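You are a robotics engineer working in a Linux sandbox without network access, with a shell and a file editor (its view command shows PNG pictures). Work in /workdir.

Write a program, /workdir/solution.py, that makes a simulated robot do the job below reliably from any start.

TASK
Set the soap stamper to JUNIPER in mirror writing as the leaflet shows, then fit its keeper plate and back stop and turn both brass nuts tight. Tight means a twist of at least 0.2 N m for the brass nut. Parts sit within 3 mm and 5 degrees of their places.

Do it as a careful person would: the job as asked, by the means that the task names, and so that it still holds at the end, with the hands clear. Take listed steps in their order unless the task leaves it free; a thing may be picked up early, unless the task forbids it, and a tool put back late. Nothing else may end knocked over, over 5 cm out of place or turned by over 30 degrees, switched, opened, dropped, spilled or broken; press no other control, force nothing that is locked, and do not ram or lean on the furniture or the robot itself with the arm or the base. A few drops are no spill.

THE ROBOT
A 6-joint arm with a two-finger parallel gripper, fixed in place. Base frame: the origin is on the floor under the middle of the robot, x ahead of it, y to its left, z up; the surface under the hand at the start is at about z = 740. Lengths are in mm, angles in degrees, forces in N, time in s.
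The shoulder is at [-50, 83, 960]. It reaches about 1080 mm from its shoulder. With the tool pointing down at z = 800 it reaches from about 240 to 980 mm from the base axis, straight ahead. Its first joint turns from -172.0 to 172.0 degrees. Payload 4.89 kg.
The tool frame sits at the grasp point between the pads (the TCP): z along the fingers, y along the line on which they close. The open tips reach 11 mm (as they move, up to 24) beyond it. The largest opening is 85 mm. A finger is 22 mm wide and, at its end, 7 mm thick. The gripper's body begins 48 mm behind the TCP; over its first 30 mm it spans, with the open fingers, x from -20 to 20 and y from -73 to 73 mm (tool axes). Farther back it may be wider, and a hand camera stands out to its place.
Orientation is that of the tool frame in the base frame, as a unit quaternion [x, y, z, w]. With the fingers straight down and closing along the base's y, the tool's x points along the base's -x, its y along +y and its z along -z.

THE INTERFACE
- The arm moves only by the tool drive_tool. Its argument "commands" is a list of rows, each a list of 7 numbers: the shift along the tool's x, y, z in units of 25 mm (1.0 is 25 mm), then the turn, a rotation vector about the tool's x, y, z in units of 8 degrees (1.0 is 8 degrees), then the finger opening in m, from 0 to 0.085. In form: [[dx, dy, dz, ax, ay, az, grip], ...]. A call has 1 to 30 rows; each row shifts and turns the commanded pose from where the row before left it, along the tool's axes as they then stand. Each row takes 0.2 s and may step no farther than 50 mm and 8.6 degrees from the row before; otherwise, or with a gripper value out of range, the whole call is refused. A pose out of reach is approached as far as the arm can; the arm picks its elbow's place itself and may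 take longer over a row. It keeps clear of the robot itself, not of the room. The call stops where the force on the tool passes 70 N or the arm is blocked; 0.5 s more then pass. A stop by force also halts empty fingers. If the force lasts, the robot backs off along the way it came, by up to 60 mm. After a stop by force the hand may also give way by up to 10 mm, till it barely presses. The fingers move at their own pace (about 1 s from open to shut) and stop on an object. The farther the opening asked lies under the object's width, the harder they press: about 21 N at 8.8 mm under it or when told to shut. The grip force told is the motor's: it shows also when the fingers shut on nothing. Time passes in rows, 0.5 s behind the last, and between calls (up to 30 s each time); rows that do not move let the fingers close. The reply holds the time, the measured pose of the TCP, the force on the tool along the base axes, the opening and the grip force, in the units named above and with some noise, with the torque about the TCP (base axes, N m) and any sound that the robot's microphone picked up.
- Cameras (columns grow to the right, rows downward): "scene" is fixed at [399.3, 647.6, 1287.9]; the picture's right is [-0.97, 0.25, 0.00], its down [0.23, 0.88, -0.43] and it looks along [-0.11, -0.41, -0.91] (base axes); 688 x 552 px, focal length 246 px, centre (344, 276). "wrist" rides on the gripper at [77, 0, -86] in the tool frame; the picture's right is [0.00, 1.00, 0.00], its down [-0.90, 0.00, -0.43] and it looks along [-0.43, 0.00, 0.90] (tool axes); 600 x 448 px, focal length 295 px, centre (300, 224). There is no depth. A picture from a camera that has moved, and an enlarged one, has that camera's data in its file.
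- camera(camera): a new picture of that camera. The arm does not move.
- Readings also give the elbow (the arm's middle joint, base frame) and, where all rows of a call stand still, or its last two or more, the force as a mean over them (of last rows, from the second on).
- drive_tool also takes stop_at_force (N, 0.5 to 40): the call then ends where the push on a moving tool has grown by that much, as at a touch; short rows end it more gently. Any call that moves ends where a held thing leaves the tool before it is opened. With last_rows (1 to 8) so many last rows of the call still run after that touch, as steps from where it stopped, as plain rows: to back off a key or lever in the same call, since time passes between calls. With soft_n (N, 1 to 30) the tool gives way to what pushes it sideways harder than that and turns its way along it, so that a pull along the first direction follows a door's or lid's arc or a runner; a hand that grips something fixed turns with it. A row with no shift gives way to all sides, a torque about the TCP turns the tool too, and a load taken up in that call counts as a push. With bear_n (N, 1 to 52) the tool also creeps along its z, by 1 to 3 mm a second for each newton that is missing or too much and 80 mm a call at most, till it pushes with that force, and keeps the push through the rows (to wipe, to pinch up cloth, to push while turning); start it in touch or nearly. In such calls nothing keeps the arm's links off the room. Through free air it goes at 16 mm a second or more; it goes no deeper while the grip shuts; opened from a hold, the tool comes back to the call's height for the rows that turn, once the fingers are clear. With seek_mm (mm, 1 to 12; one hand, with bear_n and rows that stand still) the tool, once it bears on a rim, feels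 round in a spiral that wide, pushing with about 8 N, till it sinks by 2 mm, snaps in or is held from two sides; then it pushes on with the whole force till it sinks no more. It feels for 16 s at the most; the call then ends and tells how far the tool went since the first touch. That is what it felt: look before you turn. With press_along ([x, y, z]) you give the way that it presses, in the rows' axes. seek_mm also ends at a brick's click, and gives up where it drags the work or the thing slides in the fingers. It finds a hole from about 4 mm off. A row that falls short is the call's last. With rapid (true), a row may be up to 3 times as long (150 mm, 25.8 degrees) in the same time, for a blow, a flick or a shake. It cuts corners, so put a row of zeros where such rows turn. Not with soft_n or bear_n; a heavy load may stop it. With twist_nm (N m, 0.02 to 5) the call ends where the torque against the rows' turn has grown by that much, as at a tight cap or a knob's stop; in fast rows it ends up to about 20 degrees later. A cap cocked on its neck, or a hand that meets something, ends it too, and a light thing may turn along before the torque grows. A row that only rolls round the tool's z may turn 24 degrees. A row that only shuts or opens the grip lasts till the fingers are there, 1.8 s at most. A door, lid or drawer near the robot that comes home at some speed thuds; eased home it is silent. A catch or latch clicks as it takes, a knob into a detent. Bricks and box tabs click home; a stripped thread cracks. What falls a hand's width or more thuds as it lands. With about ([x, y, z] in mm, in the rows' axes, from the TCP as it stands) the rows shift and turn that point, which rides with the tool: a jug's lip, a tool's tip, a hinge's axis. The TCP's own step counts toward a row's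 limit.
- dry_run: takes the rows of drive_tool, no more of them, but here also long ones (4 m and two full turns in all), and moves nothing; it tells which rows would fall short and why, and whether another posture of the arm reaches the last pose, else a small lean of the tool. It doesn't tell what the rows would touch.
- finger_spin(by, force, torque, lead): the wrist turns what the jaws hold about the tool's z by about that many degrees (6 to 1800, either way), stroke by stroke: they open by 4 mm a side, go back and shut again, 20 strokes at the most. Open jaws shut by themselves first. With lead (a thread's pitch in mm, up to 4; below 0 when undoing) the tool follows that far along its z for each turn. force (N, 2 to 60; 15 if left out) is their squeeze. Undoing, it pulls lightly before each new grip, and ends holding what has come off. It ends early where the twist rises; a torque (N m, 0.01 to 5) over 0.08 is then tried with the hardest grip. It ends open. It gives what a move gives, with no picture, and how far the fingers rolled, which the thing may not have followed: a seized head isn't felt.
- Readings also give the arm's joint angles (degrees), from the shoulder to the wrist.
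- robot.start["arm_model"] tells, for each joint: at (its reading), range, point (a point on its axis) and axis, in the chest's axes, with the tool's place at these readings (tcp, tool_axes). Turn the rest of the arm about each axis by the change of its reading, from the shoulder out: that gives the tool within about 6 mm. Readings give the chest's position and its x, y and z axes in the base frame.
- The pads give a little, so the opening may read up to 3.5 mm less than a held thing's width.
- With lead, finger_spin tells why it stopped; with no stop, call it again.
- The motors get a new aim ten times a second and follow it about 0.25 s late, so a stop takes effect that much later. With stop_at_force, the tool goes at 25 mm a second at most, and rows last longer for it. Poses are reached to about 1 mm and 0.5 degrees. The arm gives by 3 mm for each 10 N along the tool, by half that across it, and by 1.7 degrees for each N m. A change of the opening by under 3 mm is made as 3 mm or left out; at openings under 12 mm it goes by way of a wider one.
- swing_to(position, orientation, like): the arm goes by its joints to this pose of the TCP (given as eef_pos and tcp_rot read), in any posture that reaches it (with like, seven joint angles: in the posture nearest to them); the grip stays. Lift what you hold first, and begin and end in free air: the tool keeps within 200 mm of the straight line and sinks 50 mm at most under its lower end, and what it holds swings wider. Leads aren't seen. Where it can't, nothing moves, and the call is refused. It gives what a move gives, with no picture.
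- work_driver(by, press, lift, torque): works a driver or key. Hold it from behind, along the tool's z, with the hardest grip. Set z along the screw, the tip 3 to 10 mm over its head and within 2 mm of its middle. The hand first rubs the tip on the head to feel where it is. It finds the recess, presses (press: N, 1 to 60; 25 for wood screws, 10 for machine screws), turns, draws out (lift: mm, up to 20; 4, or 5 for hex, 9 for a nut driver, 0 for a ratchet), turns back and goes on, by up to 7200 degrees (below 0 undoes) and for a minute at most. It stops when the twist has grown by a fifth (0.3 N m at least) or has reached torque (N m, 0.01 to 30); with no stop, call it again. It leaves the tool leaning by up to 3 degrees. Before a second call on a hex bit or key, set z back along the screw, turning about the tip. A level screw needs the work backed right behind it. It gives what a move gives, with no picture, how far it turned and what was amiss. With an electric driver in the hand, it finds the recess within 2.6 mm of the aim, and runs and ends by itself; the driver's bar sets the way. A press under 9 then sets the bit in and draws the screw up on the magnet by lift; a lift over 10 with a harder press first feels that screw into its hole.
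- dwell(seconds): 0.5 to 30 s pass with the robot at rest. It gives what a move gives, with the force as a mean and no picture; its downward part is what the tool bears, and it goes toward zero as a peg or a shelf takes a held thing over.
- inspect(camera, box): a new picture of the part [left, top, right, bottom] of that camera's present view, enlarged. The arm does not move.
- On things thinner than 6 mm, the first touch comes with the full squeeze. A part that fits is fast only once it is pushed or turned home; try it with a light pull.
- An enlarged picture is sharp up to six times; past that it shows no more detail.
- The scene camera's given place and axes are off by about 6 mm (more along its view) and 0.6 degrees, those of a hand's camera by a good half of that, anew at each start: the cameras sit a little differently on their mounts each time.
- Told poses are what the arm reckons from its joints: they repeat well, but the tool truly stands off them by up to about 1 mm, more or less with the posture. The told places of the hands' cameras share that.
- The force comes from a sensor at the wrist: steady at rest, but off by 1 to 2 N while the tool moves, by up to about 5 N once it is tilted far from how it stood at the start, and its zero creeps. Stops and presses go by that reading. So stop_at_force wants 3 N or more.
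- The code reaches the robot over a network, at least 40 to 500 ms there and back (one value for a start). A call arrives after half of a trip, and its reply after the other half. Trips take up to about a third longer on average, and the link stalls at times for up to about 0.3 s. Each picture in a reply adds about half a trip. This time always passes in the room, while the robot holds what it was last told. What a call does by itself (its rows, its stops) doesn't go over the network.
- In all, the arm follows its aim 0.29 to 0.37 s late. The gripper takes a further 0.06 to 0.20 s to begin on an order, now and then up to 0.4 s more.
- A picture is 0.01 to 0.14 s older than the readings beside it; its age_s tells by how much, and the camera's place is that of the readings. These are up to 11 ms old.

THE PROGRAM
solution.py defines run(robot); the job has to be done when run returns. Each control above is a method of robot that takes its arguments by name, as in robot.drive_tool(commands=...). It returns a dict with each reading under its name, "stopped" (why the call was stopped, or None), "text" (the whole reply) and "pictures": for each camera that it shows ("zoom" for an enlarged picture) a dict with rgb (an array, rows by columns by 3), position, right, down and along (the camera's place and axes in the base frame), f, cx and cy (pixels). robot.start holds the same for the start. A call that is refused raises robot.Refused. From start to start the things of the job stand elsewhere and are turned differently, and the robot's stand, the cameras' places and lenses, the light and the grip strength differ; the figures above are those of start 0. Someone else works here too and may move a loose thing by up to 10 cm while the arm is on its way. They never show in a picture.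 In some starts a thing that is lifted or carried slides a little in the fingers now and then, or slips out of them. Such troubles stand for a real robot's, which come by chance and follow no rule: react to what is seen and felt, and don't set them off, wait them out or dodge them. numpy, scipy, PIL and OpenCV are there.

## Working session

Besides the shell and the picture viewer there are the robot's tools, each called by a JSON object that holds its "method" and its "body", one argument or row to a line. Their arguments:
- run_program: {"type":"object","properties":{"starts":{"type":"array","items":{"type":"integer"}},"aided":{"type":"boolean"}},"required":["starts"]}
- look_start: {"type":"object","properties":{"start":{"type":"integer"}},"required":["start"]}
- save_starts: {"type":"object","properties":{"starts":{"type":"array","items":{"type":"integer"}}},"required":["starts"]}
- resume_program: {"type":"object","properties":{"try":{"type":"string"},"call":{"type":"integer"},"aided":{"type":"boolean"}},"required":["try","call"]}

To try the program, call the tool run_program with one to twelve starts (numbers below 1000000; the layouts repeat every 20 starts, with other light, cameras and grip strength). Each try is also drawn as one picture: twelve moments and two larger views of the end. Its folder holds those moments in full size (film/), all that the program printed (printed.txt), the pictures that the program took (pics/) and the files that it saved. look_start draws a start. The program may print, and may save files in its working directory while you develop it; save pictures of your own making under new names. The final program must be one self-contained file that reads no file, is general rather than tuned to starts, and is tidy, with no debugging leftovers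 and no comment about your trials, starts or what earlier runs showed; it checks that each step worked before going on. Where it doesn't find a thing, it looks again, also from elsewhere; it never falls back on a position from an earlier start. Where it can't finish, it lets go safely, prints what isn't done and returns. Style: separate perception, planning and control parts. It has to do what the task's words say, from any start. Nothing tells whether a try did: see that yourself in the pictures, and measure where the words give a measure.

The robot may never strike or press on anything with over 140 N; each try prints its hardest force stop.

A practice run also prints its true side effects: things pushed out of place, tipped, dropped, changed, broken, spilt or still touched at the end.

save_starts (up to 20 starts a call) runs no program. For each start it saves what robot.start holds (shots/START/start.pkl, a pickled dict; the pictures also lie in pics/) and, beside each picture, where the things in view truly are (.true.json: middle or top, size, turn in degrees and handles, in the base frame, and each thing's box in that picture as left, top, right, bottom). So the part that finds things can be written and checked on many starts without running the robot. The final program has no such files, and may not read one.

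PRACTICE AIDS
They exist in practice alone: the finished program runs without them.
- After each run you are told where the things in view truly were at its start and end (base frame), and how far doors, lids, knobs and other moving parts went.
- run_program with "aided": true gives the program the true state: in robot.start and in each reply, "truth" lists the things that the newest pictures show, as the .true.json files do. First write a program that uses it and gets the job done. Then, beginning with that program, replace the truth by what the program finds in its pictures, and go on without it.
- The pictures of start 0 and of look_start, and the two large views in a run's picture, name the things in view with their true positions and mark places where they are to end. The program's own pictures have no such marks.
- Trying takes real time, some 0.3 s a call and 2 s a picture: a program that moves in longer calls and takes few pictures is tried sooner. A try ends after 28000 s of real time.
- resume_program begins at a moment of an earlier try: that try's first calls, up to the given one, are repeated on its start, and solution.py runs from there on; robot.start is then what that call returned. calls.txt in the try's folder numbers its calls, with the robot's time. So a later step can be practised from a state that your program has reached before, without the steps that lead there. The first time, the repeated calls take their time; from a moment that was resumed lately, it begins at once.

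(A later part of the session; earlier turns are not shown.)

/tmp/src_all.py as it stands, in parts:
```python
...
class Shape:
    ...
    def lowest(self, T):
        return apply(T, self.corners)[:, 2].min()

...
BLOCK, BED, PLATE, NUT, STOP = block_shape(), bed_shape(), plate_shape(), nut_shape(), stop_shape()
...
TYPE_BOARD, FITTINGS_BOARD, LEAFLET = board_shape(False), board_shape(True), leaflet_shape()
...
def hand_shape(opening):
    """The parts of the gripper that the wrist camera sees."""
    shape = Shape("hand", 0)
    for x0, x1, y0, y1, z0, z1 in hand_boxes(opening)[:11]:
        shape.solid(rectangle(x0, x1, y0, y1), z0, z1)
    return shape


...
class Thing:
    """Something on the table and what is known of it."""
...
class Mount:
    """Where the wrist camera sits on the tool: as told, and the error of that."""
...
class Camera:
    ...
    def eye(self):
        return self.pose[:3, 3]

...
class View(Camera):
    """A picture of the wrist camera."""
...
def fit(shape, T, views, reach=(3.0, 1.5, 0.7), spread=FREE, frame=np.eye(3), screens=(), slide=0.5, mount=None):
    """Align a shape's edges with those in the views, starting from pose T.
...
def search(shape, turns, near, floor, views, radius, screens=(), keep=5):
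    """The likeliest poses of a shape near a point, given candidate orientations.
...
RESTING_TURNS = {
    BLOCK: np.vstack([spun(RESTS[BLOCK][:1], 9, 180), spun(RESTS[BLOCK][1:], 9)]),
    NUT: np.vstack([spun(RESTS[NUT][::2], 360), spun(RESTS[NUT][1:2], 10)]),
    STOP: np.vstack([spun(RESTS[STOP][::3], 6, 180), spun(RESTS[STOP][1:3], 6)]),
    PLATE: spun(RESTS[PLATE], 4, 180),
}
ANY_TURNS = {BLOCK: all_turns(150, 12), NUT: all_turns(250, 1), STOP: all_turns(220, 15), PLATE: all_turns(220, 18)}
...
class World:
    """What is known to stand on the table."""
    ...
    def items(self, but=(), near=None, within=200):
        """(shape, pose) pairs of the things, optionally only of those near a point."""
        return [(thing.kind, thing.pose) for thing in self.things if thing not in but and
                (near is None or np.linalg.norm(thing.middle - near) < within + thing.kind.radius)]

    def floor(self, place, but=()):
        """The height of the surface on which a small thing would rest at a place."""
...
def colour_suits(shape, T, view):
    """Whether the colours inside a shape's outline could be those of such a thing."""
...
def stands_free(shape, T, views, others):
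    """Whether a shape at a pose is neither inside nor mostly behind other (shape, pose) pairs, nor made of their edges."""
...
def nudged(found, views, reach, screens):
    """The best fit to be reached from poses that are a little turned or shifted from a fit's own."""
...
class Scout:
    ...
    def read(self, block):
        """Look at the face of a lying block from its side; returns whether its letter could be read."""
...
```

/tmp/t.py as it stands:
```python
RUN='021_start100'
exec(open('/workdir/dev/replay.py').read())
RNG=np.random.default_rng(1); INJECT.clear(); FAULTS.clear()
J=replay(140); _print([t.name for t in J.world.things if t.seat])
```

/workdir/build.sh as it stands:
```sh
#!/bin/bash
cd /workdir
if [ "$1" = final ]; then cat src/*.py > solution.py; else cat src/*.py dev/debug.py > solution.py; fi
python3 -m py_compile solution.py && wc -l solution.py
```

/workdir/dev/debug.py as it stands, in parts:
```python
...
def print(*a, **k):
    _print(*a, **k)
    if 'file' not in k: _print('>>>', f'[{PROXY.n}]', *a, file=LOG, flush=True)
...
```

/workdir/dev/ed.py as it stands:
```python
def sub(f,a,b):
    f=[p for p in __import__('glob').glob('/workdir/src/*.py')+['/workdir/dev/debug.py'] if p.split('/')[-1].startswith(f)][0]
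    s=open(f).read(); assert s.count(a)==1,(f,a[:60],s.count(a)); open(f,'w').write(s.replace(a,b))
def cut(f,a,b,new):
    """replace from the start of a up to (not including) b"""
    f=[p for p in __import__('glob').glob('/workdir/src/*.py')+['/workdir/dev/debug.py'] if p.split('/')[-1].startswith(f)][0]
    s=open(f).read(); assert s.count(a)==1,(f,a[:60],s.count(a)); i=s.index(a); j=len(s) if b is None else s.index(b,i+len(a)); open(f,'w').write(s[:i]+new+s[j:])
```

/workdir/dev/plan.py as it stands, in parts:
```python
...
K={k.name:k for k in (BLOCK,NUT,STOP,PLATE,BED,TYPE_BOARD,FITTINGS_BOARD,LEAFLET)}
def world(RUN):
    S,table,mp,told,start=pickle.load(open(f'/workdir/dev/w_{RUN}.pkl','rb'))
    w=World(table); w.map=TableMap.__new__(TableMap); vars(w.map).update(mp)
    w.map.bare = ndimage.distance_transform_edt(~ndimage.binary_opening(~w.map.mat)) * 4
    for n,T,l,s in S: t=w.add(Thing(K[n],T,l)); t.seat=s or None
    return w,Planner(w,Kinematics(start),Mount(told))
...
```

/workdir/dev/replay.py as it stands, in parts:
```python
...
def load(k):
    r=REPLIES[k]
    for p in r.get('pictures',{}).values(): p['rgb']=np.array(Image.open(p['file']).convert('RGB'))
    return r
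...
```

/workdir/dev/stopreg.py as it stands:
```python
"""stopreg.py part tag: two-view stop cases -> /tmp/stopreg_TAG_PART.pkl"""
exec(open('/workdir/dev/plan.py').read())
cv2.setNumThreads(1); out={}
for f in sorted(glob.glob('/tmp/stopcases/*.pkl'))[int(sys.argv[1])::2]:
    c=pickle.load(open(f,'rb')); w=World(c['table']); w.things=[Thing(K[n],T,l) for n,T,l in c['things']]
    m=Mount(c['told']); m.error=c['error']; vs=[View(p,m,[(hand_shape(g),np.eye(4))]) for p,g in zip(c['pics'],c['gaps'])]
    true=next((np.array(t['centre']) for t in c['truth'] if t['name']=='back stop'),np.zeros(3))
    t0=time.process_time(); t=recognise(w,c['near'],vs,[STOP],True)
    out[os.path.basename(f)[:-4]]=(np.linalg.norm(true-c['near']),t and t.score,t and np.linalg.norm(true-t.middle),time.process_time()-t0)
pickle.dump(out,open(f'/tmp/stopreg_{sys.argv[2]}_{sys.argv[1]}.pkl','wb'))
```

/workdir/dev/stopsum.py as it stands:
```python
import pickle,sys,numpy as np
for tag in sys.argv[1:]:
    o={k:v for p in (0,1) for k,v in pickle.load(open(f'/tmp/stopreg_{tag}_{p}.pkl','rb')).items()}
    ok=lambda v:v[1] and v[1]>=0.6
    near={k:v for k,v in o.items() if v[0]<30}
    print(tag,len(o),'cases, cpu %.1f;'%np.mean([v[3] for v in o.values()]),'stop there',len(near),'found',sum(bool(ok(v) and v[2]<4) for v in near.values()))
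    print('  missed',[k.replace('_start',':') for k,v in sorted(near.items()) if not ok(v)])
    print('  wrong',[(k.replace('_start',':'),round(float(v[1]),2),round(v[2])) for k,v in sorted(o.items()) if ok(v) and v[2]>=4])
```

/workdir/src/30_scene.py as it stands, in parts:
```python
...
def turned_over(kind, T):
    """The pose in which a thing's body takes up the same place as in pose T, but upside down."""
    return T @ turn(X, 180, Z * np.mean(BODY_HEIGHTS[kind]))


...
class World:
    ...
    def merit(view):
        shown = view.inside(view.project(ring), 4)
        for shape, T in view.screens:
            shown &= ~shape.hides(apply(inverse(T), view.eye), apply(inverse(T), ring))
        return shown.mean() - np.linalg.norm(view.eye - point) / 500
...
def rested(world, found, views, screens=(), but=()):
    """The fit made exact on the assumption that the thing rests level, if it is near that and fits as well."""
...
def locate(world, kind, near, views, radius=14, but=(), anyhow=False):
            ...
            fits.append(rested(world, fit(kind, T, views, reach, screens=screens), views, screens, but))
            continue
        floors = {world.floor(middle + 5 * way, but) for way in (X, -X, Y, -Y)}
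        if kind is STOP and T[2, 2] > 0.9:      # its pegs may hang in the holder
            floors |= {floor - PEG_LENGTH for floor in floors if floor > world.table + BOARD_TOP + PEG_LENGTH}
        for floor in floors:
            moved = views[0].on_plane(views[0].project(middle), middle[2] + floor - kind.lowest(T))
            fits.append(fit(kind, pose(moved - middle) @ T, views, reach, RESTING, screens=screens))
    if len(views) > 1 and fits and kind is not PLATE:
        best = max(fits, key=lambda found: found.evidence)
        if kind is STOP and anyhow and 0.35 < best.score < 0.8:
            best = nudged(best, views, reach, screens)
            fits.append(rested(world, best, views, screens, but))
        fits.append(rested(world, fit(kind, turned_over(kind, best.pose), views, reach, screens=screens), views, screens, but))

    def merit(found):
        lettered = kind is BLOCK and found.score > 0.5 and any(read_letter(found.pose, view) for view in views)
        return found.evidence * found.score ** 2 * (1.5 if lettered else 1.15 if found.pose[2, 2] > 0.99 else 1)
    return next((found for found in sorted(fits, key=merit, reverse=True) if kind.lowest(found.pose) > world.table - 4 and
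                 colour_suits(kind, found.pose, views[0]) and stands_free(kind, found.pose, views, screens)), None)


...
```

```bash
cd /workdir; cat > /tmp/s3.py <<'E'
exec(open('/workdir/dev/plan.py').read())
cv2.setNumThreads(1)
for name in ('030_start250_510','030_start250_643','031_start250_369'):
    c=pickle.load(open(f'/tmp/stopcases/{name}.pkl','rb')); w=World(c['table']); w.things=[Thing(K[n],T,l) for n,T,l in c['things']]
    m=Mount(c['told']); m.error=c['error']; vs=[View(p,m,[(hand_shape(g),np.eye(4))]) for p,g in zip(c['pics'],c['gaps'])]
    true=next((np.array(t['centre']) for t in c['truth'] if t['name']=='back stop'),np.zeros(3))
    near=c['near']; kind=STOP
    print(name,'true',true,'near',near)
    screens = [item for item in w.items((), near, 60) if item[0] is not LEAFLET]
    standing = [(shape, T) for shape, T in screens if shape in (BLOCK, NUT, STOP)]
    turns = np.vstack([RESTING_TURNS[kind], ANY_TURNS[kind]]); reach = (kind.radius / 8, kind.radius * 0.075, 0.7)
    fits=[fit(kind,T,vs,reach,screens=screens) for T in search(kind, turns, near, w.floor(near), vs, min(0.75*kind.radius,45), standing, keep=8)]
    for f in sorted(fits,key=lambda f:-f.evidence):
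        g=nudged(f,vs,reach,screens)
        print('  %.2f ev %.0f off %.1f -> %.2f ev %.0f off %.1f'%(f.score,f.evidence,np.linalg.norm(f.middle-true),g.score,g.evidence,np.linalg.norm(g.middle-true)),colour_suits(kind,g.pose,vs[0]),stands_free(kind,g.pose,vs,screens), 'low %.1f'%(kind.lowest(g.pose)-w.table))
E
OMP_NUM_THREADS=1 python3 /tmp/s3.py
```

```text
030_start250_510 true [705. -33. 763.] near [706.5 -33.6 755.3]
  0.55 ev 53 off 9.7 -> 0.66 ev 71 off 18.2 True False low -16.0
  0.53 ev 50 off 10.0 -> 0.58 ev 61 off 11.0 True False low -13.0
  0.54 ev 47 off 44.5 -> 0.75 ev 84 off 44.6 False False low -15.3
  0.49 ev 46 off 8.5 -> 0.57 ev 60 off 10.7 True False low -13.0
  0.45 ev 31 off 4.8 -> 0.72 ev 130 off 2.0 True True low 7.5
  0.44 ev 27 off 46.1 -> 0.55 ev 64 off 44.2 True False low 27.5
  0.48 ev 27 off 19.2 -> 0.57 ev 58 off 16.5 True False low -12.4
  0.43 ev 24 off 4.9 -> 0.72 ev 130 off 2.0 True True low 7.5
030_start250_643 true [705. -33. 763.] near [696.2 -35.  755.6]
  0.63 ev 77 off 3.1 -> 0.76 ev 143 off 2.0 True False low 7.3
  0.62 ev 61 off 46.0 -> 0.71 ev 101 off 62.5 True False low 3.7
  0.68 ev 59 off 35.0 -> 0.68 ev 59 off 35.0 False False low -27.2
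  0.55 ev 58 off 4.0 -> 0.76 ev 143 off 1.9 True False low 7.3
  0.57 ev 56 off 52.4 -> 0.87 ev 81 off 49.9 False False low -0.2
  0.51 ev 45 off 19.4 -> 0.55 ev 75 off 24.8 True False low 20.0
  0.55 ev 41 off 41.8 -> 0.71 ev 101 off 62.5 True False low 3.2
  0.51 ev 39 off 39.2 -> 0.58 ev 51 off 38.4 False False low -24.8
031_start250_369 true [705.   6. 763.] near [728.   -5.9 772.6]
  0.63 ev 72 off 71.3 -> 0.75 ev 88 off 79.2 False False low -2.7
  0.68 ev 70 off 65.8 -> 0.69 ev 72 off 65.9 False False low -16.1
  0.82 ev 36 off 84.8 -> 0.93 ev 89 off 98.9 True False low -35.2
  0.53 ev 35 off 68.7 -> 0.55 ev 52 off 66.1 False False low -11.6
  0.39 ev 11 off 68.4 -> 0.78 ev 84 off 76.3 False False low -21.5
  0.00 ev 0 off 260.7 -> 0.00 ev 0 off 260.7 False False low -225.5
  0.00 ev 0 off 82.2 -> 0.90 ev 88 off 89.2 False False low -40.3
  0.24 ev -24 off 75.7 -> 0.90 ev 87 off 90.0 True False low -22.5
```

```bash
cd /workdir; python3 - <<'E'
exec(open('dev/ed.py').read())
cut('30','''    if len(views) > 1 and fits and kind is not PLATE:''','''    def merit(found):
        lettered''','''
    def above_table(found):
        return kind.lowest(found.pose) > world.table - 4
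    if len(views) > 1 and kind is STOP and anyhow:      # its bright faces show few edges, so the search lands beside it
        leading = sorted(filter(above_table, fits), key=lambda found: -found.evidence)[:3]
        if leading and leading[0].score < 0.8:
            fits += [rested(world, nudged(found, views, reach, screens), views, screens, but) for found in leading if found.score > 0.35]
    if len(views) > 1 and fits and kind is not PLATE:
        T = max(fits, key=lambda found: found.evidence).pose
        fits.append(rested(world, fit(kind, turned_over(kind, T), views, reach, screens=screens), views, screens, but))

''')
sub('30','''if kind.lowest(found.pose) > world.table - 4 and
                 colour_suits''','''if above_table(found) and
                 colour_suits''')
E
export OMP_NUM_THREADS=1 OPENBLAS_NUM_THREADS=1; (timeout 570 python3 dev/stopreg.py 0 n3 & timeout 570 python3 dev/stopreg.py 1 n3; wait); python3 dev/stopsum.py old n3; grep -n "def locate" -A42 src/30_scene.py
```

```text
old 208 cases, cpu 3.6; stop there 137 found 130
  missed ['024:151_35', '030:250_441', '030:250_510', '030:250_564', '030:250_643', '030:250_698', '031:250_369']
  wrong []
n3 208 cases, cpu 4.6; stop there 137 found 135
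  missed ['030:250_643', '031:250_369']
  wrong []
326:def locate(world, kind, near, views, radius=14, but=(), anyhow=False):
327-    """The best fit of a small thing near a point. With `anyhow` it need not rest level; that takes two views."""
328-    screens = [item for item in world.items(but, near, 60) if item[0] is not LEAFLET]
329-    standing = [(shape, T) for shape, T in screens if shape in (BLOCK, NUT, STOP)]
330-    turns = np.vstack([RESTING_TURNS[kind], ANY_TURNS[kind]]) if anyhow else RESTING_TURNS[kind]
331-    reach = (kind.radius / 8, kind.radius * 0.075, 0.7)
332-    fits = []
333-    for T in search(kind, turns, near, world.floor(near, but), views, radius, standing, keep=8 if anyhow else 5):
334-        middle = apply(T, kind.middle)
335-        if len(views) > 1:
336-            fits.append(rested(world, fit(kind, T, views, reach, screens=screens), views, screens, but))
337-            continue
338-        floors = {world.floor(middle + 5 * way, but) for way in (X, -X, Y, -Y)}
339-        if kind is STOP and T[2, 2] > 0.9:      # its pegs may hang in the holder
340-            floors |= {floor - PEG_LENGTH for floor in floors if floor > world.table + BOARD_TOP + PEG_LENGTH}
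341-        for floor in floors:
342-            moved = views[0].on_plane(views[0].project(middle), middle[2] + floor - kind.lowest(T))
343-            fits.append(fit(kind, pose(moved - middle) @ T, views, reach, RESTING, screens=screens))
344-
345-    def above_table(found):
346-        return kind.lowest(found.pose) > world.table - 4
347-    if len(views) > 1 and kind is STOP and anyhow:      # its bright faces show few edges, so the search lands beside it
348-        leading = sorted(filter(above_table, fits), key=lambda found: -found.evidence)[:3]
349-        if leading and leading[0].score < 0.8:
350-            fits += [rested(world, nudged(found, views, reach, screens), views, screens, but) for found in leading if found.score > 0.35]
351-    if len(views) > 1 and fits and kind is not PLATE:
352-        T = max(fits, key=lambda found: found.evidence).pose
353-        fits.append(rested(world, fit(kind, turned_over(kind, T), views, reach, screens=screens), views, screens, but))
354-
355-    def merit(found):
356-        lettered = kind is BLOCK and found.score > 0.5 and any(read_letter(found.pose, view) for view in views)
357-        return found.evidence * found.score ** 2 * (1.5 if lettered else 1.15 if found.pose[2, 2] > 0.99 else 1)
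358-    return next((found for found in sorted(fits, key=merit, reverse=True) if above_table(found) and
359-                 colour_suits(kind, found.pose, views[0]) and stands_free(kind, found.pose, views, screens)), None)
360-
361-
362-GLYPHS = {letter: glyph(letter, 4)[2:-2, 2:-2].astype(np.float32) for letter in STROKES}
363-
364-
365-def read_letter(T, view):
366-    """The letter on a block's face and the block's pose with that letter upright; None where it isn't clear."""
367-    if angle_between(T[:3, 2], view.eye - T[:3, 3]) > 65:
368-        return None
```

```bash
cd /workdir; ./build.sh final; cp solution.py dev/final_032.py; diff dev/final_030.py solution.py | head -70; OMP_NUM_THREADS=1 timeout 400 python3 /tmp/t.py | tail -3
```

```text
2367 solution.py
977c977
<     return hits > 0.27 * whole and (len(views) == 1 or hits > 0.42 * shown)
---
>     return hits > 0.27 * whole and (len(views) == 1 or hits > (0.35 if shape is STOP else 0.42) * shown)
997a998,1011
> def nudged(found, views, reach, screens):
>     """The best fit to be reached from poses that are a little turned or shifted from a fit's own."""
>     shape = found.shape
>     nudges = [move for axis in np.vstack([np.eye(3), -np.eye(3)])
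>               for move in (turn(axis, 15, shape.middle), pose(0.15 * shape.radius * axis))]
>     for _ in range(3):
>         fits = [fit(shape, found.pose @ nudge, views, reach, screens=screens) for nudge in nudges]
>         best = max(fits, key=lambda other: other.evidence)
>         if best.evidence < found.evidence + 2:
>             break
>         found = best
>     return found
> 
> 
1003c1017
<     size = kind.radius / 20
---
>     reach = (kind.radius / 8, kind.radius * 0.075, 0.7)
1008,1009c1022
<             found = fit(kind, T, views, (2.5 * size, 1.5 * size, 0.7), screens=screens)
<             fits.append(rested(world, found, views, screens, but))
---
>             fits.append(rested(world, fit(kind, T, views, reach, screens=screens), views, screens, but))
1016c1029,1036
<             fits.append(fit(kind, pose(moved - middle) @ T, views, (2.5 * size, 1.5 * size, 0.7), RESTING, screens=screens))
---
>             fits.append(fit(kind, pose(moved - middle) @ T, views, reach, RESTING, screens=screens))
> 
>     def above_table(found):
>         return kind.lowest(found.pose) > world.table - 4
>     if len(views) > 1 and kind is STOP and anyhow:      # its bright faces show few edges, so the search lands beside it
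>         leading = sorted(filter(above_table, fits), key=lambda found: -found.evidence)[:3]
>         if leading and leading[0].score < 0.8:
>             fits += [rested(world, nudged(found, views, reach, screens), views, screens, but) for found in leading if found.score > 0.35]
1019,1020c1039
<         found = fit(kind, turned_over(kind, T), views, (2.5 * size, 1.5 * size, 0.7), screens=screens)
<         fits.append(rested(world, found, views, screens, but))
---
>         fits.append(rested(world, fit(kind, turned_over(kind, T), views, reach, screens=screens), views, screens, but))
1025c1044
<     return next((found for found in sorted(fits, key=merit, reverse=True) if kind.lowest(found.pose) > world.table - 4 and
---
>     return next((found for found in sorted(fits, key=merit, reverse=True) if above_table(found) and
['block J']
```

{"method": "run_program", "body": {
  "starts": [260,261,262,263,264,265,266,267,268,269,270],
  "aided": false
}}

```text
start 260: the program ran to its end; ended at 1099 s after 469 calls; force stops 0; side effects: none; picture: runs/032_start260/film.png
truly, at the start (base frame, mm): stamp bed middle [616.0, 337.0, 762.0], turned -46.0 degrees; letter u block middle [645.0, 695.0, 763.0], turned 47.0 degrees; letter n block middle [685.0, 498.0, 763.0], turned -90.0 degrees; letter i block middle [626.0, 547.0, 763.0], turned -170.0 degrees; letter e block middle [585.0, 592.0, 763.0], turned 77.0 degrees; letter r block middle [548.0, 630.0, 752.0], turned -88.0 degrees; keeper plate middle [611.0, 44.0, 764.0], turned -90.0 degrees; back stop middle [691.0, 44.0, 776.0], turned -90.0 degrees; brass nut middle [691.0, 141.0, 758.0], turned 90.0 degrees; brass nut middle [678.0, -41.0, 758.0], turned -119.0 degrees
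truly, at the end (base frame, mm): stamp bed middle [616.0, 337.0, 762.0], turned -46.0 degrees; letter j block middle [646.0, 306.0, 768.0], turned -46.0 degrees; letter u block middle [636.0, 316.0, 768.0], turned -46.0 degrees; letter n block middle [626.0, 326.0, 768.0], turned 134.0 degrees; letter i block middle [616.0, 336.0, 768.0], turned -46.0 degrees; letter p block middle [607.0, 347.0, 768.0], turned -45.0 degrees; letter e block middle [597.0, 357.0, 768.0], turned -45.0 degrees; letter r block middle [586.0, 368.0, 768.0], turned -46.0 degrees; keeper plate middle [616.0, 337.0, 771.0], turned -46.0 degrees; back stop middle [642.0, 364.0, 769.0], turned 134.0 degrees; brass nut middle [672.0, 280.0, 783.0], turned 140.0 degrees; brass nut middle [560.0, 395.0, 783.0], turned -130.0 degrees; letter a block middle [615.0, 498.0, 763.0], turned -90.0 degrees; letter l block middle [615.0, 636.0, 763.0], turned -90.0 degrees; type board middle [650.0, 590.0, 744.0], turned -90.0 degrees; letter t block middle [685.0, 590.0, 763.0], turned -90.0 degrees
Mishap: the block N does not sit right
Mishap: the block N is not where it was
The stamper is set and its nuts are tight.

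start 261: the program ran to its end; ended at 932 s after 374 calls; force stops 0; side effects: none; picture: runs/032_start261/film.png
truly, at the start (base frame, mm): stamp bed middle [554.0, 161.0, 762.0], turned -122.0 degrees; letter j block middle [539.0, 385.0, 763.0], turned 152.0 degrees; letter u block middle [562.0, 555.0, 763.0], turned 98.0 degrees; letter n block middle [635.0, 348.0, 763.0], turned -90.0 degrees; letter i block middle [592.0, 422.0, 763.0], turned 131.0 degrees; letter p block middle [511.0, 546.0, 754.0], turned -129.0 degrees; letter e block middle [619.0, 494.0, 763.0], turned -24.0 degrees; letter r block middle [508.0, 326.0, 747.0], turned -70.0 degrees; keeper plate middle [560.0, -100.0, 764.0], turned -90.0 degrees; back stop middle [640.0, -100.0, 776.0], turned -90.0 degrees; brass nut middle [618.0, -175.0, 758.0], turned -146.0 degrees; brass nut middle [595.0, -233.0, 749.0], turned -73.0 degrees; fittings board middle [600.0, -100.0, 750.0], turned -90.0 degrees; face cloth middle [561.0, -407.0, 760.0], its own corners [[581.0, -333.0, 745.0], [505.0, -396.0, 743.0], [539.0, -550.0, 743.0], [657.0, -346.0, 745.0]], 35% lying open
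truly, at the end (base frame, mm): stamp bed middle [553.0, 161.0, 762.0], turned -122.0 degrees; letter j block middle [531.0, 125.0, 768.0], turned -122.0 degrees; letter u block middle [539.0, 137.0, 768.0], turned -122.0 degrees; letter n block middle [546.0, 149.0, 768.0], turned 58.0 degrees; letter i block middle [553.0, 161.0, 768.0], turned -122.0 degrees; letter p block middle [560.0, 173.0, 768.0], turned -121.0 degrees; letter e block middle [568.0, 185.0, 768.0], turned -120.0 degrees; letter r block middle [576.0, 197.0, 768.0], turned -121.0 degrees; keeper plate middle [554.0, 162.0, 771.0], turned -122.0 degrees; back stop middle [585.0, 141.0, 769.0], turned -122.0 degrees; brass nut middle [596.0, 229.0, 783.0], turned -171.0 degrees; brass nut middle [511.0, 93.0, 783.0], turned -75.0 degrees; letter a block middle [565.0, 348.0, 763.0], turned -90.0 degrees; type board middle [600.0, 440.0, 744.0], turned -90.0 degrees; letter l block middle [565.0, 486.0, 763.0], turned -90.0 degrees; letter t block middle [635.0, 440.0, 763.0], turned -90.0 degrees
The stamper is set and its nuts are tight.

start 262: the program ran to its end; ended at 1098 s after 434 calls; force stops 0; side effects: none; picture: runs/032_start262/film.png
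truly, at the start (base frame, mm): stamp bed middle [766.0, 172.0, 762.0], turned -78.0 degrees; letter j block middle [769.0, 506.0, 763.0], turned -141.0 degrees; letter n block middle [654.0, 422.0, 747.0], turned 43.0 degrees; letter i block middle [746.0, 454.0, 763.0], turned 70.0 degrees; letter p block middle [704.0, 582.0, 754.0], turned -134.0 degrees; letter e block middle [652.0, 517.0, 747.0], turned -102.0 degrees; letter r block middle [753.0, 347.0, 763.0], turned -93.0 degrees; keeper plate middle [708.0, -85.0, 764.0], turned -95.0 degrees; back stop middle [787.0, -93.0, 776.0], turned -95.0 degrees; brass nut middle [796.0, 4.0, 758.0], turned 85.0 degrees; brass nut middle [778.0, -189.0, 758.0], turned 85.0 degrees; letter a block middle [715.0, 348.0, 763.0], turned -90.0 degrees; letter l block middle [715.0, 486.0, 763.0], turned -90.0 degrees; type board middle [750.0, 440.0, 744.0], turned -90.0 degrees; letter t block middle [785.0, 440.0, 763.0], turned -90.0 degrees
truly, at the end (base frame, mm): stamp bed middle [766.0, 172.0, 762.0], turned -78.0 degrees; letter j block middle [775.0, 130.0, 768.0], turned -78.0 degrees; letter u block middle [772.0, 144.0, 768.0], turned -78.0 degrees; letter n block middle [769.0, 158.0, 768.0], turned 102.0 degrees; letter i block middle [766.0, 172.0, 768.0], turned 102.0 degrees; letter p block middle [763.0, 185.0, 768.0], turned -78.0 degrees; letter e block middle [760.0, 199.0, 768.0], turned -78.0 degrees; letter r block middle [757.0, 213.0, 768.0], turned -78.0 degrees; keeper plate middle [766.0, 172.0, 771.0], turned 102.0 degrees; back stop middle [802.0, 180.0, 769.0], turned 102.0 degrees; brass nut middle [782.0, 94.0, 783.0], turned 52.0 degrees; brass nut middle [749.0, 251.0, 783.0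], turned 54.0 degrees; letter a block middle [715.0, 348.0, 763.0], turned -90.0 degrees
The stamper is set and its nuts are tight.

start 263: the program ran to its end; ended at 1002 s after 441 calls; force stops 0; side effects: none; picture: runs/032_start263/film.png
truly, at the start (base frame, mm): stamp bed middle [614.0, 139.0, 762.0], turned 18.0 degrees; letter j block middle [632.0, 529.0, 754.0], turned 104.0 degrees; letter u block middle [589.0, 475.0, 763.0], turned -162.0 degrees; letter n block middle [664.0, 347.0, 763.0], turned 25.0 degrees; letter i block middle [671.0, 423.0, 763.0], turned 161.0 degrees; letter p block middle [585.0, 387.0, 763.0], turned -82.0 degrees; letter e block middle [676.0, 472.0, 763.0], turned 153.0 degrees; letter r block middle [566.0, 332.0, 754.0], turned -76.0 degrees; keeper plate middle [590.0, -131.0, 764.0], turned -95.0 degrees; back stop middle [670.0, -138.0, 776.0], turned -95.0 degrees; brass nut middle [635.0, -231.0, 758.0], turned -85.0 degrees; brass nut middle [650.0, -292.0, 749.0], turned -18.0 degrees; letter a block middle [615.0, 298.0, 763.0], turned -90.0 degrees; type board middle [650.0, 390.0, 744.0], turned -90.0 degrees; letter t block middle [685.0, 390.0, 763.0], turned -90.0 degrees; letter l block middle [615.0, 436.0, 763.0], turned -90.0 degrees
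truly, at the end (base frame, mm): stamp bed middle [614.0, 139.0, 762.0], turned 18.0 degrees; letter j block middle [654.0, 152.0, 768.0], turned 18.0 degrees; letter u block middle [641.0, 147.0, 768.0], turned 18.0 degrees; letter n block middle [628.0, 143.0, 768.0], turned -162.0 degrees; letter i block middle [614.0, 139.0, 768.0], turned 18.0 degrees; letter p block middle [601.0, 135.0, 768.0], turned 18.0 degrees; letter e block middle [588.0, 130.0, 768.0], turned 18.0 degrees; letter r block middle [574.0, 125.0, 768.0], turned 19.0 degrees; keeper plate middle [613.0, 138.0, 771.0], turned -162.0 degrees; back stop middle [601.0, 174.0, 769.0], turned -161.0 degrees; brass nut middle [538.0, 114.0, 783.0], turned 143.0 degrees; brass nut middle [690.0, 164.0, 783.0], turned -172.0 degrees; letter a block middle [615.0, 298.0, 763.0], turned -90.0 degrees; fittings board middle [630.0, -135.0, 750.0], turned -95.0 degrees; type board middle [650.0, 390.0, 744.0], turned -90.0 degrees
Mishap: the row leaves no room for the last block
Mishap: the nut slipped from the fingers
The stamper is set and its nuts are tight.

start 264: the program ran to its end; ended at 1188 s after 478 calls; force stops 0; side effects: none; picture: runs/032_start264/film.png
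truly, at the start (base frame, mm): stamp bed middle [649.0, 209.0, 762.0], turned 180.0 degrees; letter j block middle [560.0, 477.0, 747.0], turned 21.0 degrees; letter u block middle [616.0, 619.0, 763.0], turned 139.0 degrees; letter n block middle [566.0, 513.0, 754.0], turned -166.0 degrees; letter i block middle [615.0, 540.0, 763.0], turned -90.0 degrees; letter p block middle [682.0, 683.0, 747.0], turned 170.0 degrees; letter e block middle [658.0, 629.0, 763.0], turned 99.0 degrees; letter r block middle [615.0, 494.0, 763.0], turned -90.0 degrees; keeper plate middle [615.0, 16.0, 764.0], turned -93.0 degrees; back stop middle [695.0, 12.0, 776.0], turned -93.0 degrees; brass nut middle [671.0, 107.0, 758.0], turned 64.0 degrees; brass nut middle [694.0, -125.0, 753.0], turned -180.0 degrees; face cloth middle [611.0, -307.0, 760.0], its own corners [[631.0, -233.0, 745.0], [555.0, -296.0, 743.0], [589.0, -450.0, 743.0], [707.0, -246.0, 745.0]], 35% lying open; fittings board middle [655.0, 14.0, 750.0], turned -93.0 degrees
truly, at the end (base frame, mm): stamp bed middle [649.0, 209.0, 762.0], turned 180.0 degrees; letter j block middle [606.0, 210.0, 768.0], turned 180.0 degrees; letter u block middle [620.0, 209.0, 768.0], turned 180.0 degrees; letter n block middle [634.0, 209.0, 768.0], turned 180.0 degrees; letter i block middle [648.0, 209.0, 768.0], turned 0.0 degrees; letter p block middle [662.0, 209.0, 768.0], turned 180.0 degrees; letter e block middle [676.0, 209.0, 768.0], turned 179.0 degrees; letter r block middle [691.0, 209.0, 768.0], turned 179.0 degrees; keeper plate middle [649.0, 209.0, 771.0], turned 180.0 degrees; back stop middle [648.0, 172.0, 769.0], turned 180.0 degrees; brass nut middle [569.0, 210.0, 783.0], turned 82.0 degrees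; brass nut middle [729.0, 209.0, 783.0], turned 19.0 degrees; letter a block middle [615.0, 448.0, 763.0], turned -90.0 degrees; fittings board middle [655.0, 14.0, 750.0], turned -93.0 degrees
The stamper is set and its nuts are tight.

start 265: the program ran to its end; ended at 889 s after 411 calls; force stops 0; side effects: none; picture: runs/032_start265/film.png
truly, at the start (base frame, mm): stamp bed middle [573.0, 153.0, 762.0], turned -143.0 degrees; letter j block middle [659.0, 373.0, 763.0], turned -99.0 degrees; letter u block middle [660.0, 546.0, 763.0], turned -59.0 degrees; letter n block middle [671.0, 339.0, 763.0], turned -88.0 degrees; letter i block middle [646.0, 429.0, 763.0], turned 21.0 degrees; letter p block middle [564.0, 491.0, 747.0], turned 172.0 degrees; letter e block middle [768.0, 514.0, 754.0], turned 76.0 degrees; letter r block middle [560.0, 366.0, 747.0], turned 153.0 degrees; keeper plate middle [600.0, -105.0, 764.0], turned -101.0 degrees; back stop middle [679.0, -120.0, 776.0], turned -101.0 degrees; brass nut middle [697.0, -25.0, 758.0], turned 79.0 degrees; brass nut middle [637.0, -209.0, 758.0], turned -155.0 degrees; letter a block middle [615.0, 348.0, 763.0], turned -90.0 degrees; soap stamper leaflet middle [874.0, 107.0, 873.0], turned -95.0 degrees; fittings board middle [639.0, -113.0, 750.0], turned -101.0 degrees; type board middle [650.0, 440.0, 744.0], turned -90.0 degrees
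truly, at the end (base frame, mm): stamp bed middle [572.0, 153.0, 762.0], turned -143.0 degrees; letter j block middle [538.0, 128.0, 768.0], turned -143.0 degrees; letter u block middle [549.0, 136.0, 768.0], turned -143.0 degrees; letter n block middle [561.0, 144.0, 768.0], turned 37.0 degrees; letter i block middle [572.0, 153.0, 768.0], turned 37.0 degrees; letter p block middle [583.0, 162.0, 768.0], turned -143.0 degrees; letter e block middle [595.0, 170.0, 768.0], turned -144.0 degrees; letter r block middle [606.0, 179.0, 768.0], turned -143.0 degrees; keeper plate middle [572.0, 154.0, 771.0], turned -143.0 degrees; back stop middle [594.0, 124.0, 769.0], turned -143.0 degrees; brass nut middle [508.0, 105.0, 783.0], turned -6.0 degrees; brass nut middle [636.0, 202.0, 783.0], turned -147.0 degrees; letter a block middle [615.0, 348.0, 763.0], turned -90.0 degrees; type board middle [650.0, 440.0, 744.0], turned -90.0 degrees; letter l block middle [615.0, 486.0, 763.0], turned -90.0 degrees; letter t block middle [685.0, 440.0, 763.0], turned -90.0 degrees
Mishap: the row leaves no room for the last block
The stamper is set and its nuts are tight.

start 266: the program ran to its end; ended at 868 s after 389 calls; force stops 0; side effects: none; picture: runs/032_start266/film.png
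truly, at the start (base frame, mm): stamp bed middle [562.0, 152.0, 762.0], turned 163.0 degrees; letter j block middle [682.0, 425.0, 763.0], turned 55.0 degrees; letter u block middle [613.0, 527.0, 754.0], turned -79.0 degrees; letter n block middle [564.0, 464.0, 747.0], turned 0.0 degrees; letter i block middle [561.0, 372.0, 754.0], turned 105.0 degrees; letter e block middle [675.0, 314.0, 763.0], turned -176.0 degrees; letter r block middle [609.0, 348.0, 763.0], turned 74.0 degrees; keeper plate middle [610.0, -150.0, 764.0], turned -90.0 degrees; back stop middle [562.0, -193.0, 765.0], turned -90.0 degrees; brass nut middle [690.0, -53.0, 758.0], turned 90.0 degrees; brass nut middle [690.0, -247.0, 758.0], turned 90.0 degrees; fittings board middle [650.0, -150.0, 750.0], turned -90.0 degrees; soap stamper leaflet middle [869.0, 126.0, 873.0], turned -84.0 degrees; letter a block middle [619.0, 292.0, 763.0], turned -92.0 degrees
truly, at the end (base frame, mm): stamp bed middle [562.0, 152.0, 762.0], turned 163.0 degrees; letter j block middle [521.0, 165.0, 768.0], turned 163.0 degrees; letter u block middle [534.0, 161.0, 768.0], turned 163.0 degrees; letter n block middle [548.0, 157.0, 768.0], turned 163.0 degrees; letter i block middle [561.0, 152.0, 768.0], turned 163.0 degrees; letter p block middle [574.0, 148.0, 768.0], turned 163.0 degrees; letter e block middle [588.0, 144.0, 768.0], turned 163.0 degrees; letter r block middle [602.0, 139.0, 768.0], turned 163.0 degrees; keeper plate middle [562.0, 153.0, 771.0], turned -17.0 degrees; back stop middle [551.0, 117.0, 769.0], turned -17.0 degrees; brass nut middle [485.0, 176.0, 783.0], turned 43.0 degrees; brass nut middle [638.0, 128.0, 783.0], turned 97.0 degrees; letter a block middle [619.0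, 292.0, 763.0], turned -92.0 degrees; type board middle [657.0, 382.0, 744.0], turned -92.0 degrees; letter l block middle [624.0, 430.0, 763.0], turned -92.0 degrees; letter t block middle [692.0, 381.0, 763.0], turned -92.0 degrees
Mishap: the block P is not where it was
The stamper is set and its nuts are tight.

start 267: the program ran to its end; ended at 969 s after 415 calls; force stops 0; side effects: none; picture: runs/032_start267/film.png
truly, at the start (base frame, mm): stamp bed middle [703.0, 212.0, 762.0], turned 108.0 degrees; letter j block middle [705.0, 525.0, 763.0], turned -117.0 degrees; letter u block middle [615.0, 520.0, 754.0], turned -69.0 degrees; letter n block middle [749.0, 532.0, 763.0], turned -28.0 degrees; letter i block middle [716.0, 415.0, 763.0], turned 34.0 degrees; letter p block middle [682.0, 431.0, 763.0], turned -5.0 degrees; letter e block middle [637.0, 454.0, 763.0], turned -53.0 degrees; letter r block middle [686.0, 633.0, 754.0], turned -160.0 degrees; keeper plate middle [660.0, -50.0, 764.0], turned -90.0 degrees; back stop middle [709.0, -42.0, 774.0], turned -90.0 degrees; brass nut middle [740.0, 47.0, 758.0], turned 90.0 degrees; brass nut middle [641.0, -190.0, 749.0], turned -94.0 degrees; letter a block middle [665.0, 398.0, 763.0], turned -90.0 degrees
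truly, at the end (base frame, mm): stamp bed middle [703.0, 212.0, 762.0], turned 108.0 degrees; letter j block middle [690.0, 253.0, 768.0], turned 108.0 degrees; letter u block middle [694.0, 240.0, 768.0], turned 108.0 degrees; letter n block middle [699.0, 226.0, 768.0], turned -72.0 degrees; letter i block middle [703.0, 213.0, 768.0], turned -72.0 degrees; letter p block middle [708.0, 200.0, 768.0], turned 108.0 degrees; letter e block middle [712.0, 186.0, 768.0], turned 108.0 degrees; letter r block middle [716.0, 172.0, 768.0], turned 108.0 degrees; keeper plate middle [703.0, 212.0, 771.0], turned -72.0 degrees; back stop middle [668.0, 201.0, 769.0], turned -72.0 degrees; brass nut middle [678.0, 288.0, 783.0], turned 96.0 degrees; brass nut middle [728.0, 136.0, 783.0], turned -150.0 degrees; fittings board middle [700.0, -50.0, 750.0], turned -90.0 degrees; letter a block middle [665.0, 398.0, 763.0], turned -90.0 degrees
Mishap: the fingers missed the block J
The stamper is set and its nuts are tight.

start 268: the program ran to its end; ended at 1086 s after 478 calls; force stops 0; side effects: none; picture: runs/032_start268/film.png
truly, at the start (base frame, mm): stamp bed middle [685.0, 311.0, 762.0], turned -169.0 degrees; letter j block middle [701.0, 680.0, 754.0], turned -65.0 degrees; letter u block middle [697.0, 562.0, 763.0], turned 6.0 degrees; letter n block middle [743.0, 476.0, 763.0], turned 65.0 degrees; letter i block middle [639.0, 680.0, 754.0], turned -110.0 degrees; letter p block middle [598.0, 614.0, 747.0], turned 18.0 degrees; letter e block middle [619.0, 501.0, 754.0], turned 175.0 degrees; letter r block middle [596.0, 441.0, 747.0], turned -123.0 degrees; keeper plate middle [650.0, 17.0, 764.0], turned -100.0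 degrees; back stop middle [695.0, -13.0, 774.0], turned -89.0 degrees; brass nut middle [722.0, 105.0, 758.0], turned 114.0 degrees; brass nut middle [697.0, -140.0, 753.0], turned 173.0 degrees; fittings board middle [689.0, 10.0, 750.0], turned -100.0 degrees; face cloth middle [661.0, -307.0, 760.0], its own corners [[680.0, -234.0, 745.0], [605.0, -296.0, 743.0], [639.0, -451.0, 743.0], [757.0, -246.0, 745.0]], 35% lying open
truly, at the end (base frame, mm): stamp bed middle [685.0, 311.0, 762.0], turned -169.0 degrees; letter j block middle [643.0, 303.0, 768.0], turned -169.0 degrees; letter u block middle [657.0, 306.0, 768.0], turned -169.0 degrees; letter n block middle [671.0, 308.0, 768.0], turned 11.0 degrees; letter i block middle [684.0, 311.0, 768.0], turned -169.0 degrees; letter p block middle [698.0, 313.0, 768.0], turned -169.0 degrees; letter e block middle [712.0, 315.0, 768.0], turned -169.0 degrees; letter r block middle [727.0, 318.0, 768.0], turned -170.0 degrees; keeper plate middle [685.0, 311.0, 771.0], turned 10.0 degrees; back stop middle [691.0, 274.0, 769.0], turned 10.0 degrees; brass nut middle [606.0, 296.0, 783.0], turned 70.0 degrees; brass nut middle [764.0, 325.0, 783.0], turned 101.0 degrees; letter a block middle [665.0, 448.0, 763.0], turned -90.0 degrees; letter l block middle [665.0, 586.0, 763.0], turned -90.0 degrees; type board middle [700.0, 540.0, 744.0], turned -90.0 degrees
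Mishap: the fingers missed the block N
Mishap: the block N slipped from the fingers
Mishap: the keeper plate slipped from the fingers
The stamper is set and its nuts are tight.

start 269: the program ran to its end; ended at 1117 s after 471 calls; force stops 0; side effects: none; picture: runs/032_start269/film.png
truly, at the start (base frame, mm): stamp bed middle [542.0, 258.0, 762.0], turned 21.0 degrees; letter j block middle [511.0, 613.0, 754.0], turned 65.0 degrees; letter u block middle [587.0, 648.0, 752.0], turned -166.0 degrees; letter n block middle [512.0, 456.0, 747.0], turned -176.0 degrees; letter i block middle [511.0, 550.0, 754.0], turned 10.0 degrees; letter p block middle [608.0, 570.0, 763.0], turned 24.0 degrees; letter e block middle [645.0, 605.0, 763.0], turned -14.0 degrees; letter r block middle [503.0, 490.0, 752.0], turned -95.0 degrees; keeper plate middle [560.0, -50.0, 764.0], turned -90.0 degrees; back stop middle [604.0, -3.0, 774.0], turned -93.0 degrees; brass nut middle [640.0, 47.0, 758.0], turned 90.0 degrees; brass nut middle [603.0, -180.0, 750.0], turned 55.0 degrees; soap stamper leaflet middle [819.0, 272.0, 873.0], turned -89.0 degrees; fittings board middle [600.0, -50.0, 750.0], turned -90.0 degrees; letter a block middle [565.0, 398.0, 763.0], turned -90.0 degrees
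truly, at the end (base frame, mm): stamp bed middle [542.0, 258.0, 762.0], turned 21.0 degrees; letter j block middle [582.0, 274.0, 768.0], turned 21.0 degrees; letter u block middle [569.0, 269.0, 768.0], turned 21.0 degrees; letter n block middle [556.0, 264.0, 768.0], turned 21.0 degrees; letter i block middle [543.0, 259.0, 768.0], turned 21.0 degrees; letter p block middle [530.0, 254.0, 768.0], turned 21.0 degrees; letter e block middle [516.0, 248.0, 768.0], turned 21.0 degrees; letter r block middle [503.0, 243.0, 768.0], turned 21.0 degrees; keeper plate middle [542.0, 258.0, 771.0], turned 21.0 degrees; back stop middle [529.0, 293.0, 769.0], turned -158.0 degrees; brass nut middle [617.0, 288.0, 783.0], turned 103.0 degrees; brass nut middle [468.0, 229.0, 783.0], turned 80.0 degrees; letter a block middle [565.0, 398.0, 763.0], turned -90.0 degrees; type board middle [600.0, 490.0, 744.0], turned -90.0 degrees; letter t block middle [635.0, 490.0, 763.0], turned -90.0 degrees; letter l block middle [565.0, 536.0, 763.0], turned -90.0 degrees
The stamper is set and its nuts are tight.

start 270: the program ran to its end; ended at 1197 s after 545 calls; force stops 0; side effects: none; picture: runs/032_start270/film.png
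truly, at the start (base frame, mm): stamp bed middle [603.0, 227.0, 762.0], turned -82.0 degrees; letter j block middle [650.0, 632.0, 747.0], turned -116.0 degrees; letter u block middle [766.0, 634.0, 747.0], turned 147.0 degrees; letter n block middle [743.0, 452.0, 763.0], turned 91.0 degrees; letter i block middle [602.0, 397.0, 752.0], turned 106.0 degrees; letter p block middle [637.0, 574.0, 763.0], turned 107.0 degrees; letter e block middle [741.0, 521.0, 763.0], turned 98.0 degrees; letter r block middle [611.0, 477.0, 754.0], turned -91.0 degrees; keeper plate middle [660.0, -50.0, 764.0], turned -90.0 degrees; back stop middle [705.0, -32.0, 763.0], turned 90.0 degrees; brass nut middle [740.0, 47.0, 758.0], turned 90.0 degrees; brass nut middle [709.0, -192.0, 749.0], turned 90.0 degrees; letter a block middle [665.0, 398.0, 763.0], turned -90.0 degrees; letter l block middle [665.0, 536.0, 763.0], turned -90.0 degrees
truly, at the end (base frame, mm): stamp bed middle [602.0, 226.0, 762.0], turned -82.0 degrees; letter j block middle [609.0, 184.0, 768.0], turned -81.0 degrees; letter u block middle [606.0, 198.0, 768.0], turned -81.0 degrees; letter n block middle [604.0, 212.0, 768.0], turned -81.0 degrees; letter i block middle [602.0, 226.0, 768.0], turned -81.0 degrees; letter p block middle [600.0, 239.0, 768.0], turned -81.0 degrees; letter e block middle [598.0, 254.0, 768.0], turned -81.0 degrees; letter r block middle [596.0, 269.0, 768.0], turned -82.0 degrees; keeper plate middle [602.0, 227.0, 771.0], turned -81.0 degrees; back stop middle [639.0, 232.0, 769.0], turned 99.0 degrees; brass nut middle [614.0, 147.0, 783.0], turned 98.0 degrees; brass nut middle [591.0, 305.0, 783.0], turned 115.0 degrees; letter a block middle [665.0, 398.0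, 763.0], turned -90.0 degrees; letter l block middle [665.0, 536.0, 763.0], turned -90.0 degrees; type board middle [700.0, 490.0, 744.0], turned -90.0 degrees; letter t block middle [735.0, 490.0, 763.0], turned -90.0 degrees
Mishap: the block J is not where it was
The stamper is set and its nuts are tight.
```

```bash
cd /workdir; cat dev/check.py | head -30; python3 dev/check.py <<'E'
260: 616 337 -46;646 306 768 -46;636 316 768 -46;626 326 768 134;616 336 768 -46;607 347 768 -45;597 357 768 -45;586 368 768 -46;616 337 771 -46;642 364 769 134;672 280 783;560 395 783
261: 553 161 -122;531 125 768 -122;539 137 768 -122;546 149 768 58;553 161 768 -122;560 173 768 -121;568 185 768 -120;576 197 768 -121;554 162 771 -122;585 141 769 -122;596 229 783;511 93 783
262: 766 172 -78;775 130 768 -78;772 144 768 -78;769 158 768 102;766 172 768 102;763 185 768 -78;760 199 768 -78;757 213 768 -78;766 172 771 102;802 180 769 102;782 94 783;749 251 783
263: 614 139 18;654 152 768 18;641 147 768 18;628 143 768 -162;614 139 768 18;601 135 768 18;588 130 768 18;574 125 768 19;613 138 771 -162;601 174 769 -161;538 114 783;690 164 783
264: 649 209 180;606 210 768 180;620 209 768 180;634 209 768 180;648 209 768 0;662 209 768 180;676 209 768 179;691 209 768 179;649 209 771 180;648 172 769 180;569 210 783;729 209 783
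265: 572 153 -143;538 128 768 -143;549 136 768 -143;561 144 768 37;572 153 768 37;583 162 768 -143;595 170 768 -144;606 179 768 -143;572 154 771 -143;594 124 769 -143;508 105 783;636 202 783
266: 562 152 163;521 165 768 163;534 161 768 163;548 157 768 163;561 152 768 163;574 148 768 163;588 144 768 163;602 139 768 163;562 153 771 -17;551 117 769 -17;485 176 783;638 128 783
267: 703 212 108;690 253 768 108;694 240 768 108;699 226 768 -72;703 213 768 -72;708 200 768 108;712 186 768 108;716 172 768 108;703 212 771 -72;668 201 769 -72;678 288 783;728 136 783
268: 685 311 -169;643 303 768 -169;657 306 768 -169;671 308 768 11;684 311 768 -169;698 313 768 -169;712 315 768 -169;727 318 768 -170;685 311 771 10;691 274 769 10;606 296 783;764 325 783
269: 542 258 21;582 274 768 21;569 269 768 21;556 264 768 21;543 259 768 21;530 254 768 21;516 248 768 21;503 243 768 21;542 258 771 21;529 293 769 -158;617 288 783;468 229 783
270: 602 226 -82;609 184 768 -81;606 198 768 -81;604 212 768 -81;602 226 768 -81;600 239 768 -81;598 254 768 -81;596 269 768 -82;602 227 771 -81;639 232 769 99;614 147 783;591 305 783
E
ls runs/032_start260; grep -n "def tighten" -A32 src/70_job.py; tail -12 runs/032_start260/calls.txt | cut -c1-260
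```

```text
"""check.py < lines 'start: bed x y yaw; J x y z yaw; ... 7 blocks; plate; stop; nut; nut'"""
import sys,numpy as np
places=[(43.1-14*k-0.05*k,0,768,180 if l in 'NI' else 360) for k,l in enumerate('JUNIPER')]+[(0,0,771,180),(0,37,769,180)]
for line in sys.stdin:
    name,rest=line.split(':'); bed,*parts=[list(map(float,p.split())) for p in rest.split(';')]
    a=np.radians(bed[2]); R=np.array([[np.cos(a),np.sin(a)],[-np.sin(a),np.cos(a)]]); d=[];t=[]
    for p,(x,y,z,m) in zip(parts,places):
        d.append(np.linalg.norm([*(R@np.subtract(p[:2],bed[:2])-(x,y)),p[2]-z])); t.append(abs((p[3]-bed[2]+m/2)%m-m/2))
    for p in parts[9:]:
        d.append(np.linalg.norm([*(np.abs(R@np.subtract(p[:2],bed[:2]))-(80,0)),p[2]-783]))
    print(name,len(parts),'parts, worst %.1f mm %.0f deg'%(max(d),max(t)))
260 11 parts, worst 1.9 mm 1 deg
261 11 parts, worst 1.6 mm 2 deg
262 11 parts, worst 1.0 mm 0 deg
263 11 parts, worst 1.6 mm 1 deg
264 11 parts, worst 1.0 mm 1 deg
265 11 parts, worst 1.6 mm 1 deg
266 11 parts, worst 1.1 mm 0 deg
267 11 parts, worst 1.1 mm 0 deg
268 11 parts, worst 1.8 mm 1 deg
269 11 parts, worst 1.4 mm 1 deg
270 11 parts, worst 2.2 mm 1 deg
calls.txt
film
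film.png
pics
printed.txt
solution.py
318:    def tighten(self, seat):
319-        """Turn a nut until it holds the torque, and see that it is then down on the plate."""
320-        hand, arm, nut = self.hand, self.arm, self.world.seated(seat)
321-        grasp = fitting_grasps(NUT)[0]
322-        nut.pose = self.facing_base(nut.pose, grasp.tool)
323-        hand.reach_for(nut, grasp, self.scout.track_nut)
324-        nut.pose = lifted(nut.pose, -THREAD_PITCH * arm.spin(1080, torque=SNUG) / 360)
325-        holds = bool(arm.stopped) and any(arm.twist_to(torque) for torque in TIGHT)
326-        hand.let_go()
327-        height = self.scout.track_nut(nut)
328-        if holds and height < 1.5:
329-            self.tight.add(nut)
330-        elif holds:         # it binds on the way: ease it back before the next try
331-            hand.reach_for(nut, grasp, self.scout.track_nut)
332-            arm.spin(-360)
333-            hand.let_go()
334-
335-    # -- the whole --------------------------------------------------------------
336-
337-    def survey(self):
338-        self.scout.survey()
339-        self.surveyed = True
340-
341-    def undone(self):
342-        """What is not done yet, in order, each with the action that takes it further."""
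343-        steps = [] if self.surveyed else [("the parts are not found", self.survey)]
344-        steps += [("the word is not checked", self.check_row)] * self.row_in_doubt
345-        steps += [(f"the {seat.name} is not in place", functools.partial(self.install, seat))
346-                  for seat in (*BLOCK_SEATS, PLATE_SEAT, *NUT_SEATS, STOP_SEAT) if not self.world.seated(seat)]
347-        return steps + [(f"the {seat.name} is not tight", functools.partial(self.tighten, seat))
348-                        for seat in NUT_SEATS if self.world.seated(seat) not in self.tight]
349-
350-    def attempt(self, *actions):
458 1034.5 s camera
459 1034.7 s inspect
460 1036.0 s drive_tool
461 1037.8 s drive_tool
462 1039.5 s drive_tool
463 1078.5 s finger_spin
464 1092.7 s finger_spin
465 1094.1 s drive_tool
466 1095.7 s drive_tool
467 1095.8 s camera
468 1096.1 s inspect
469 1098.5 s drive_tool
```

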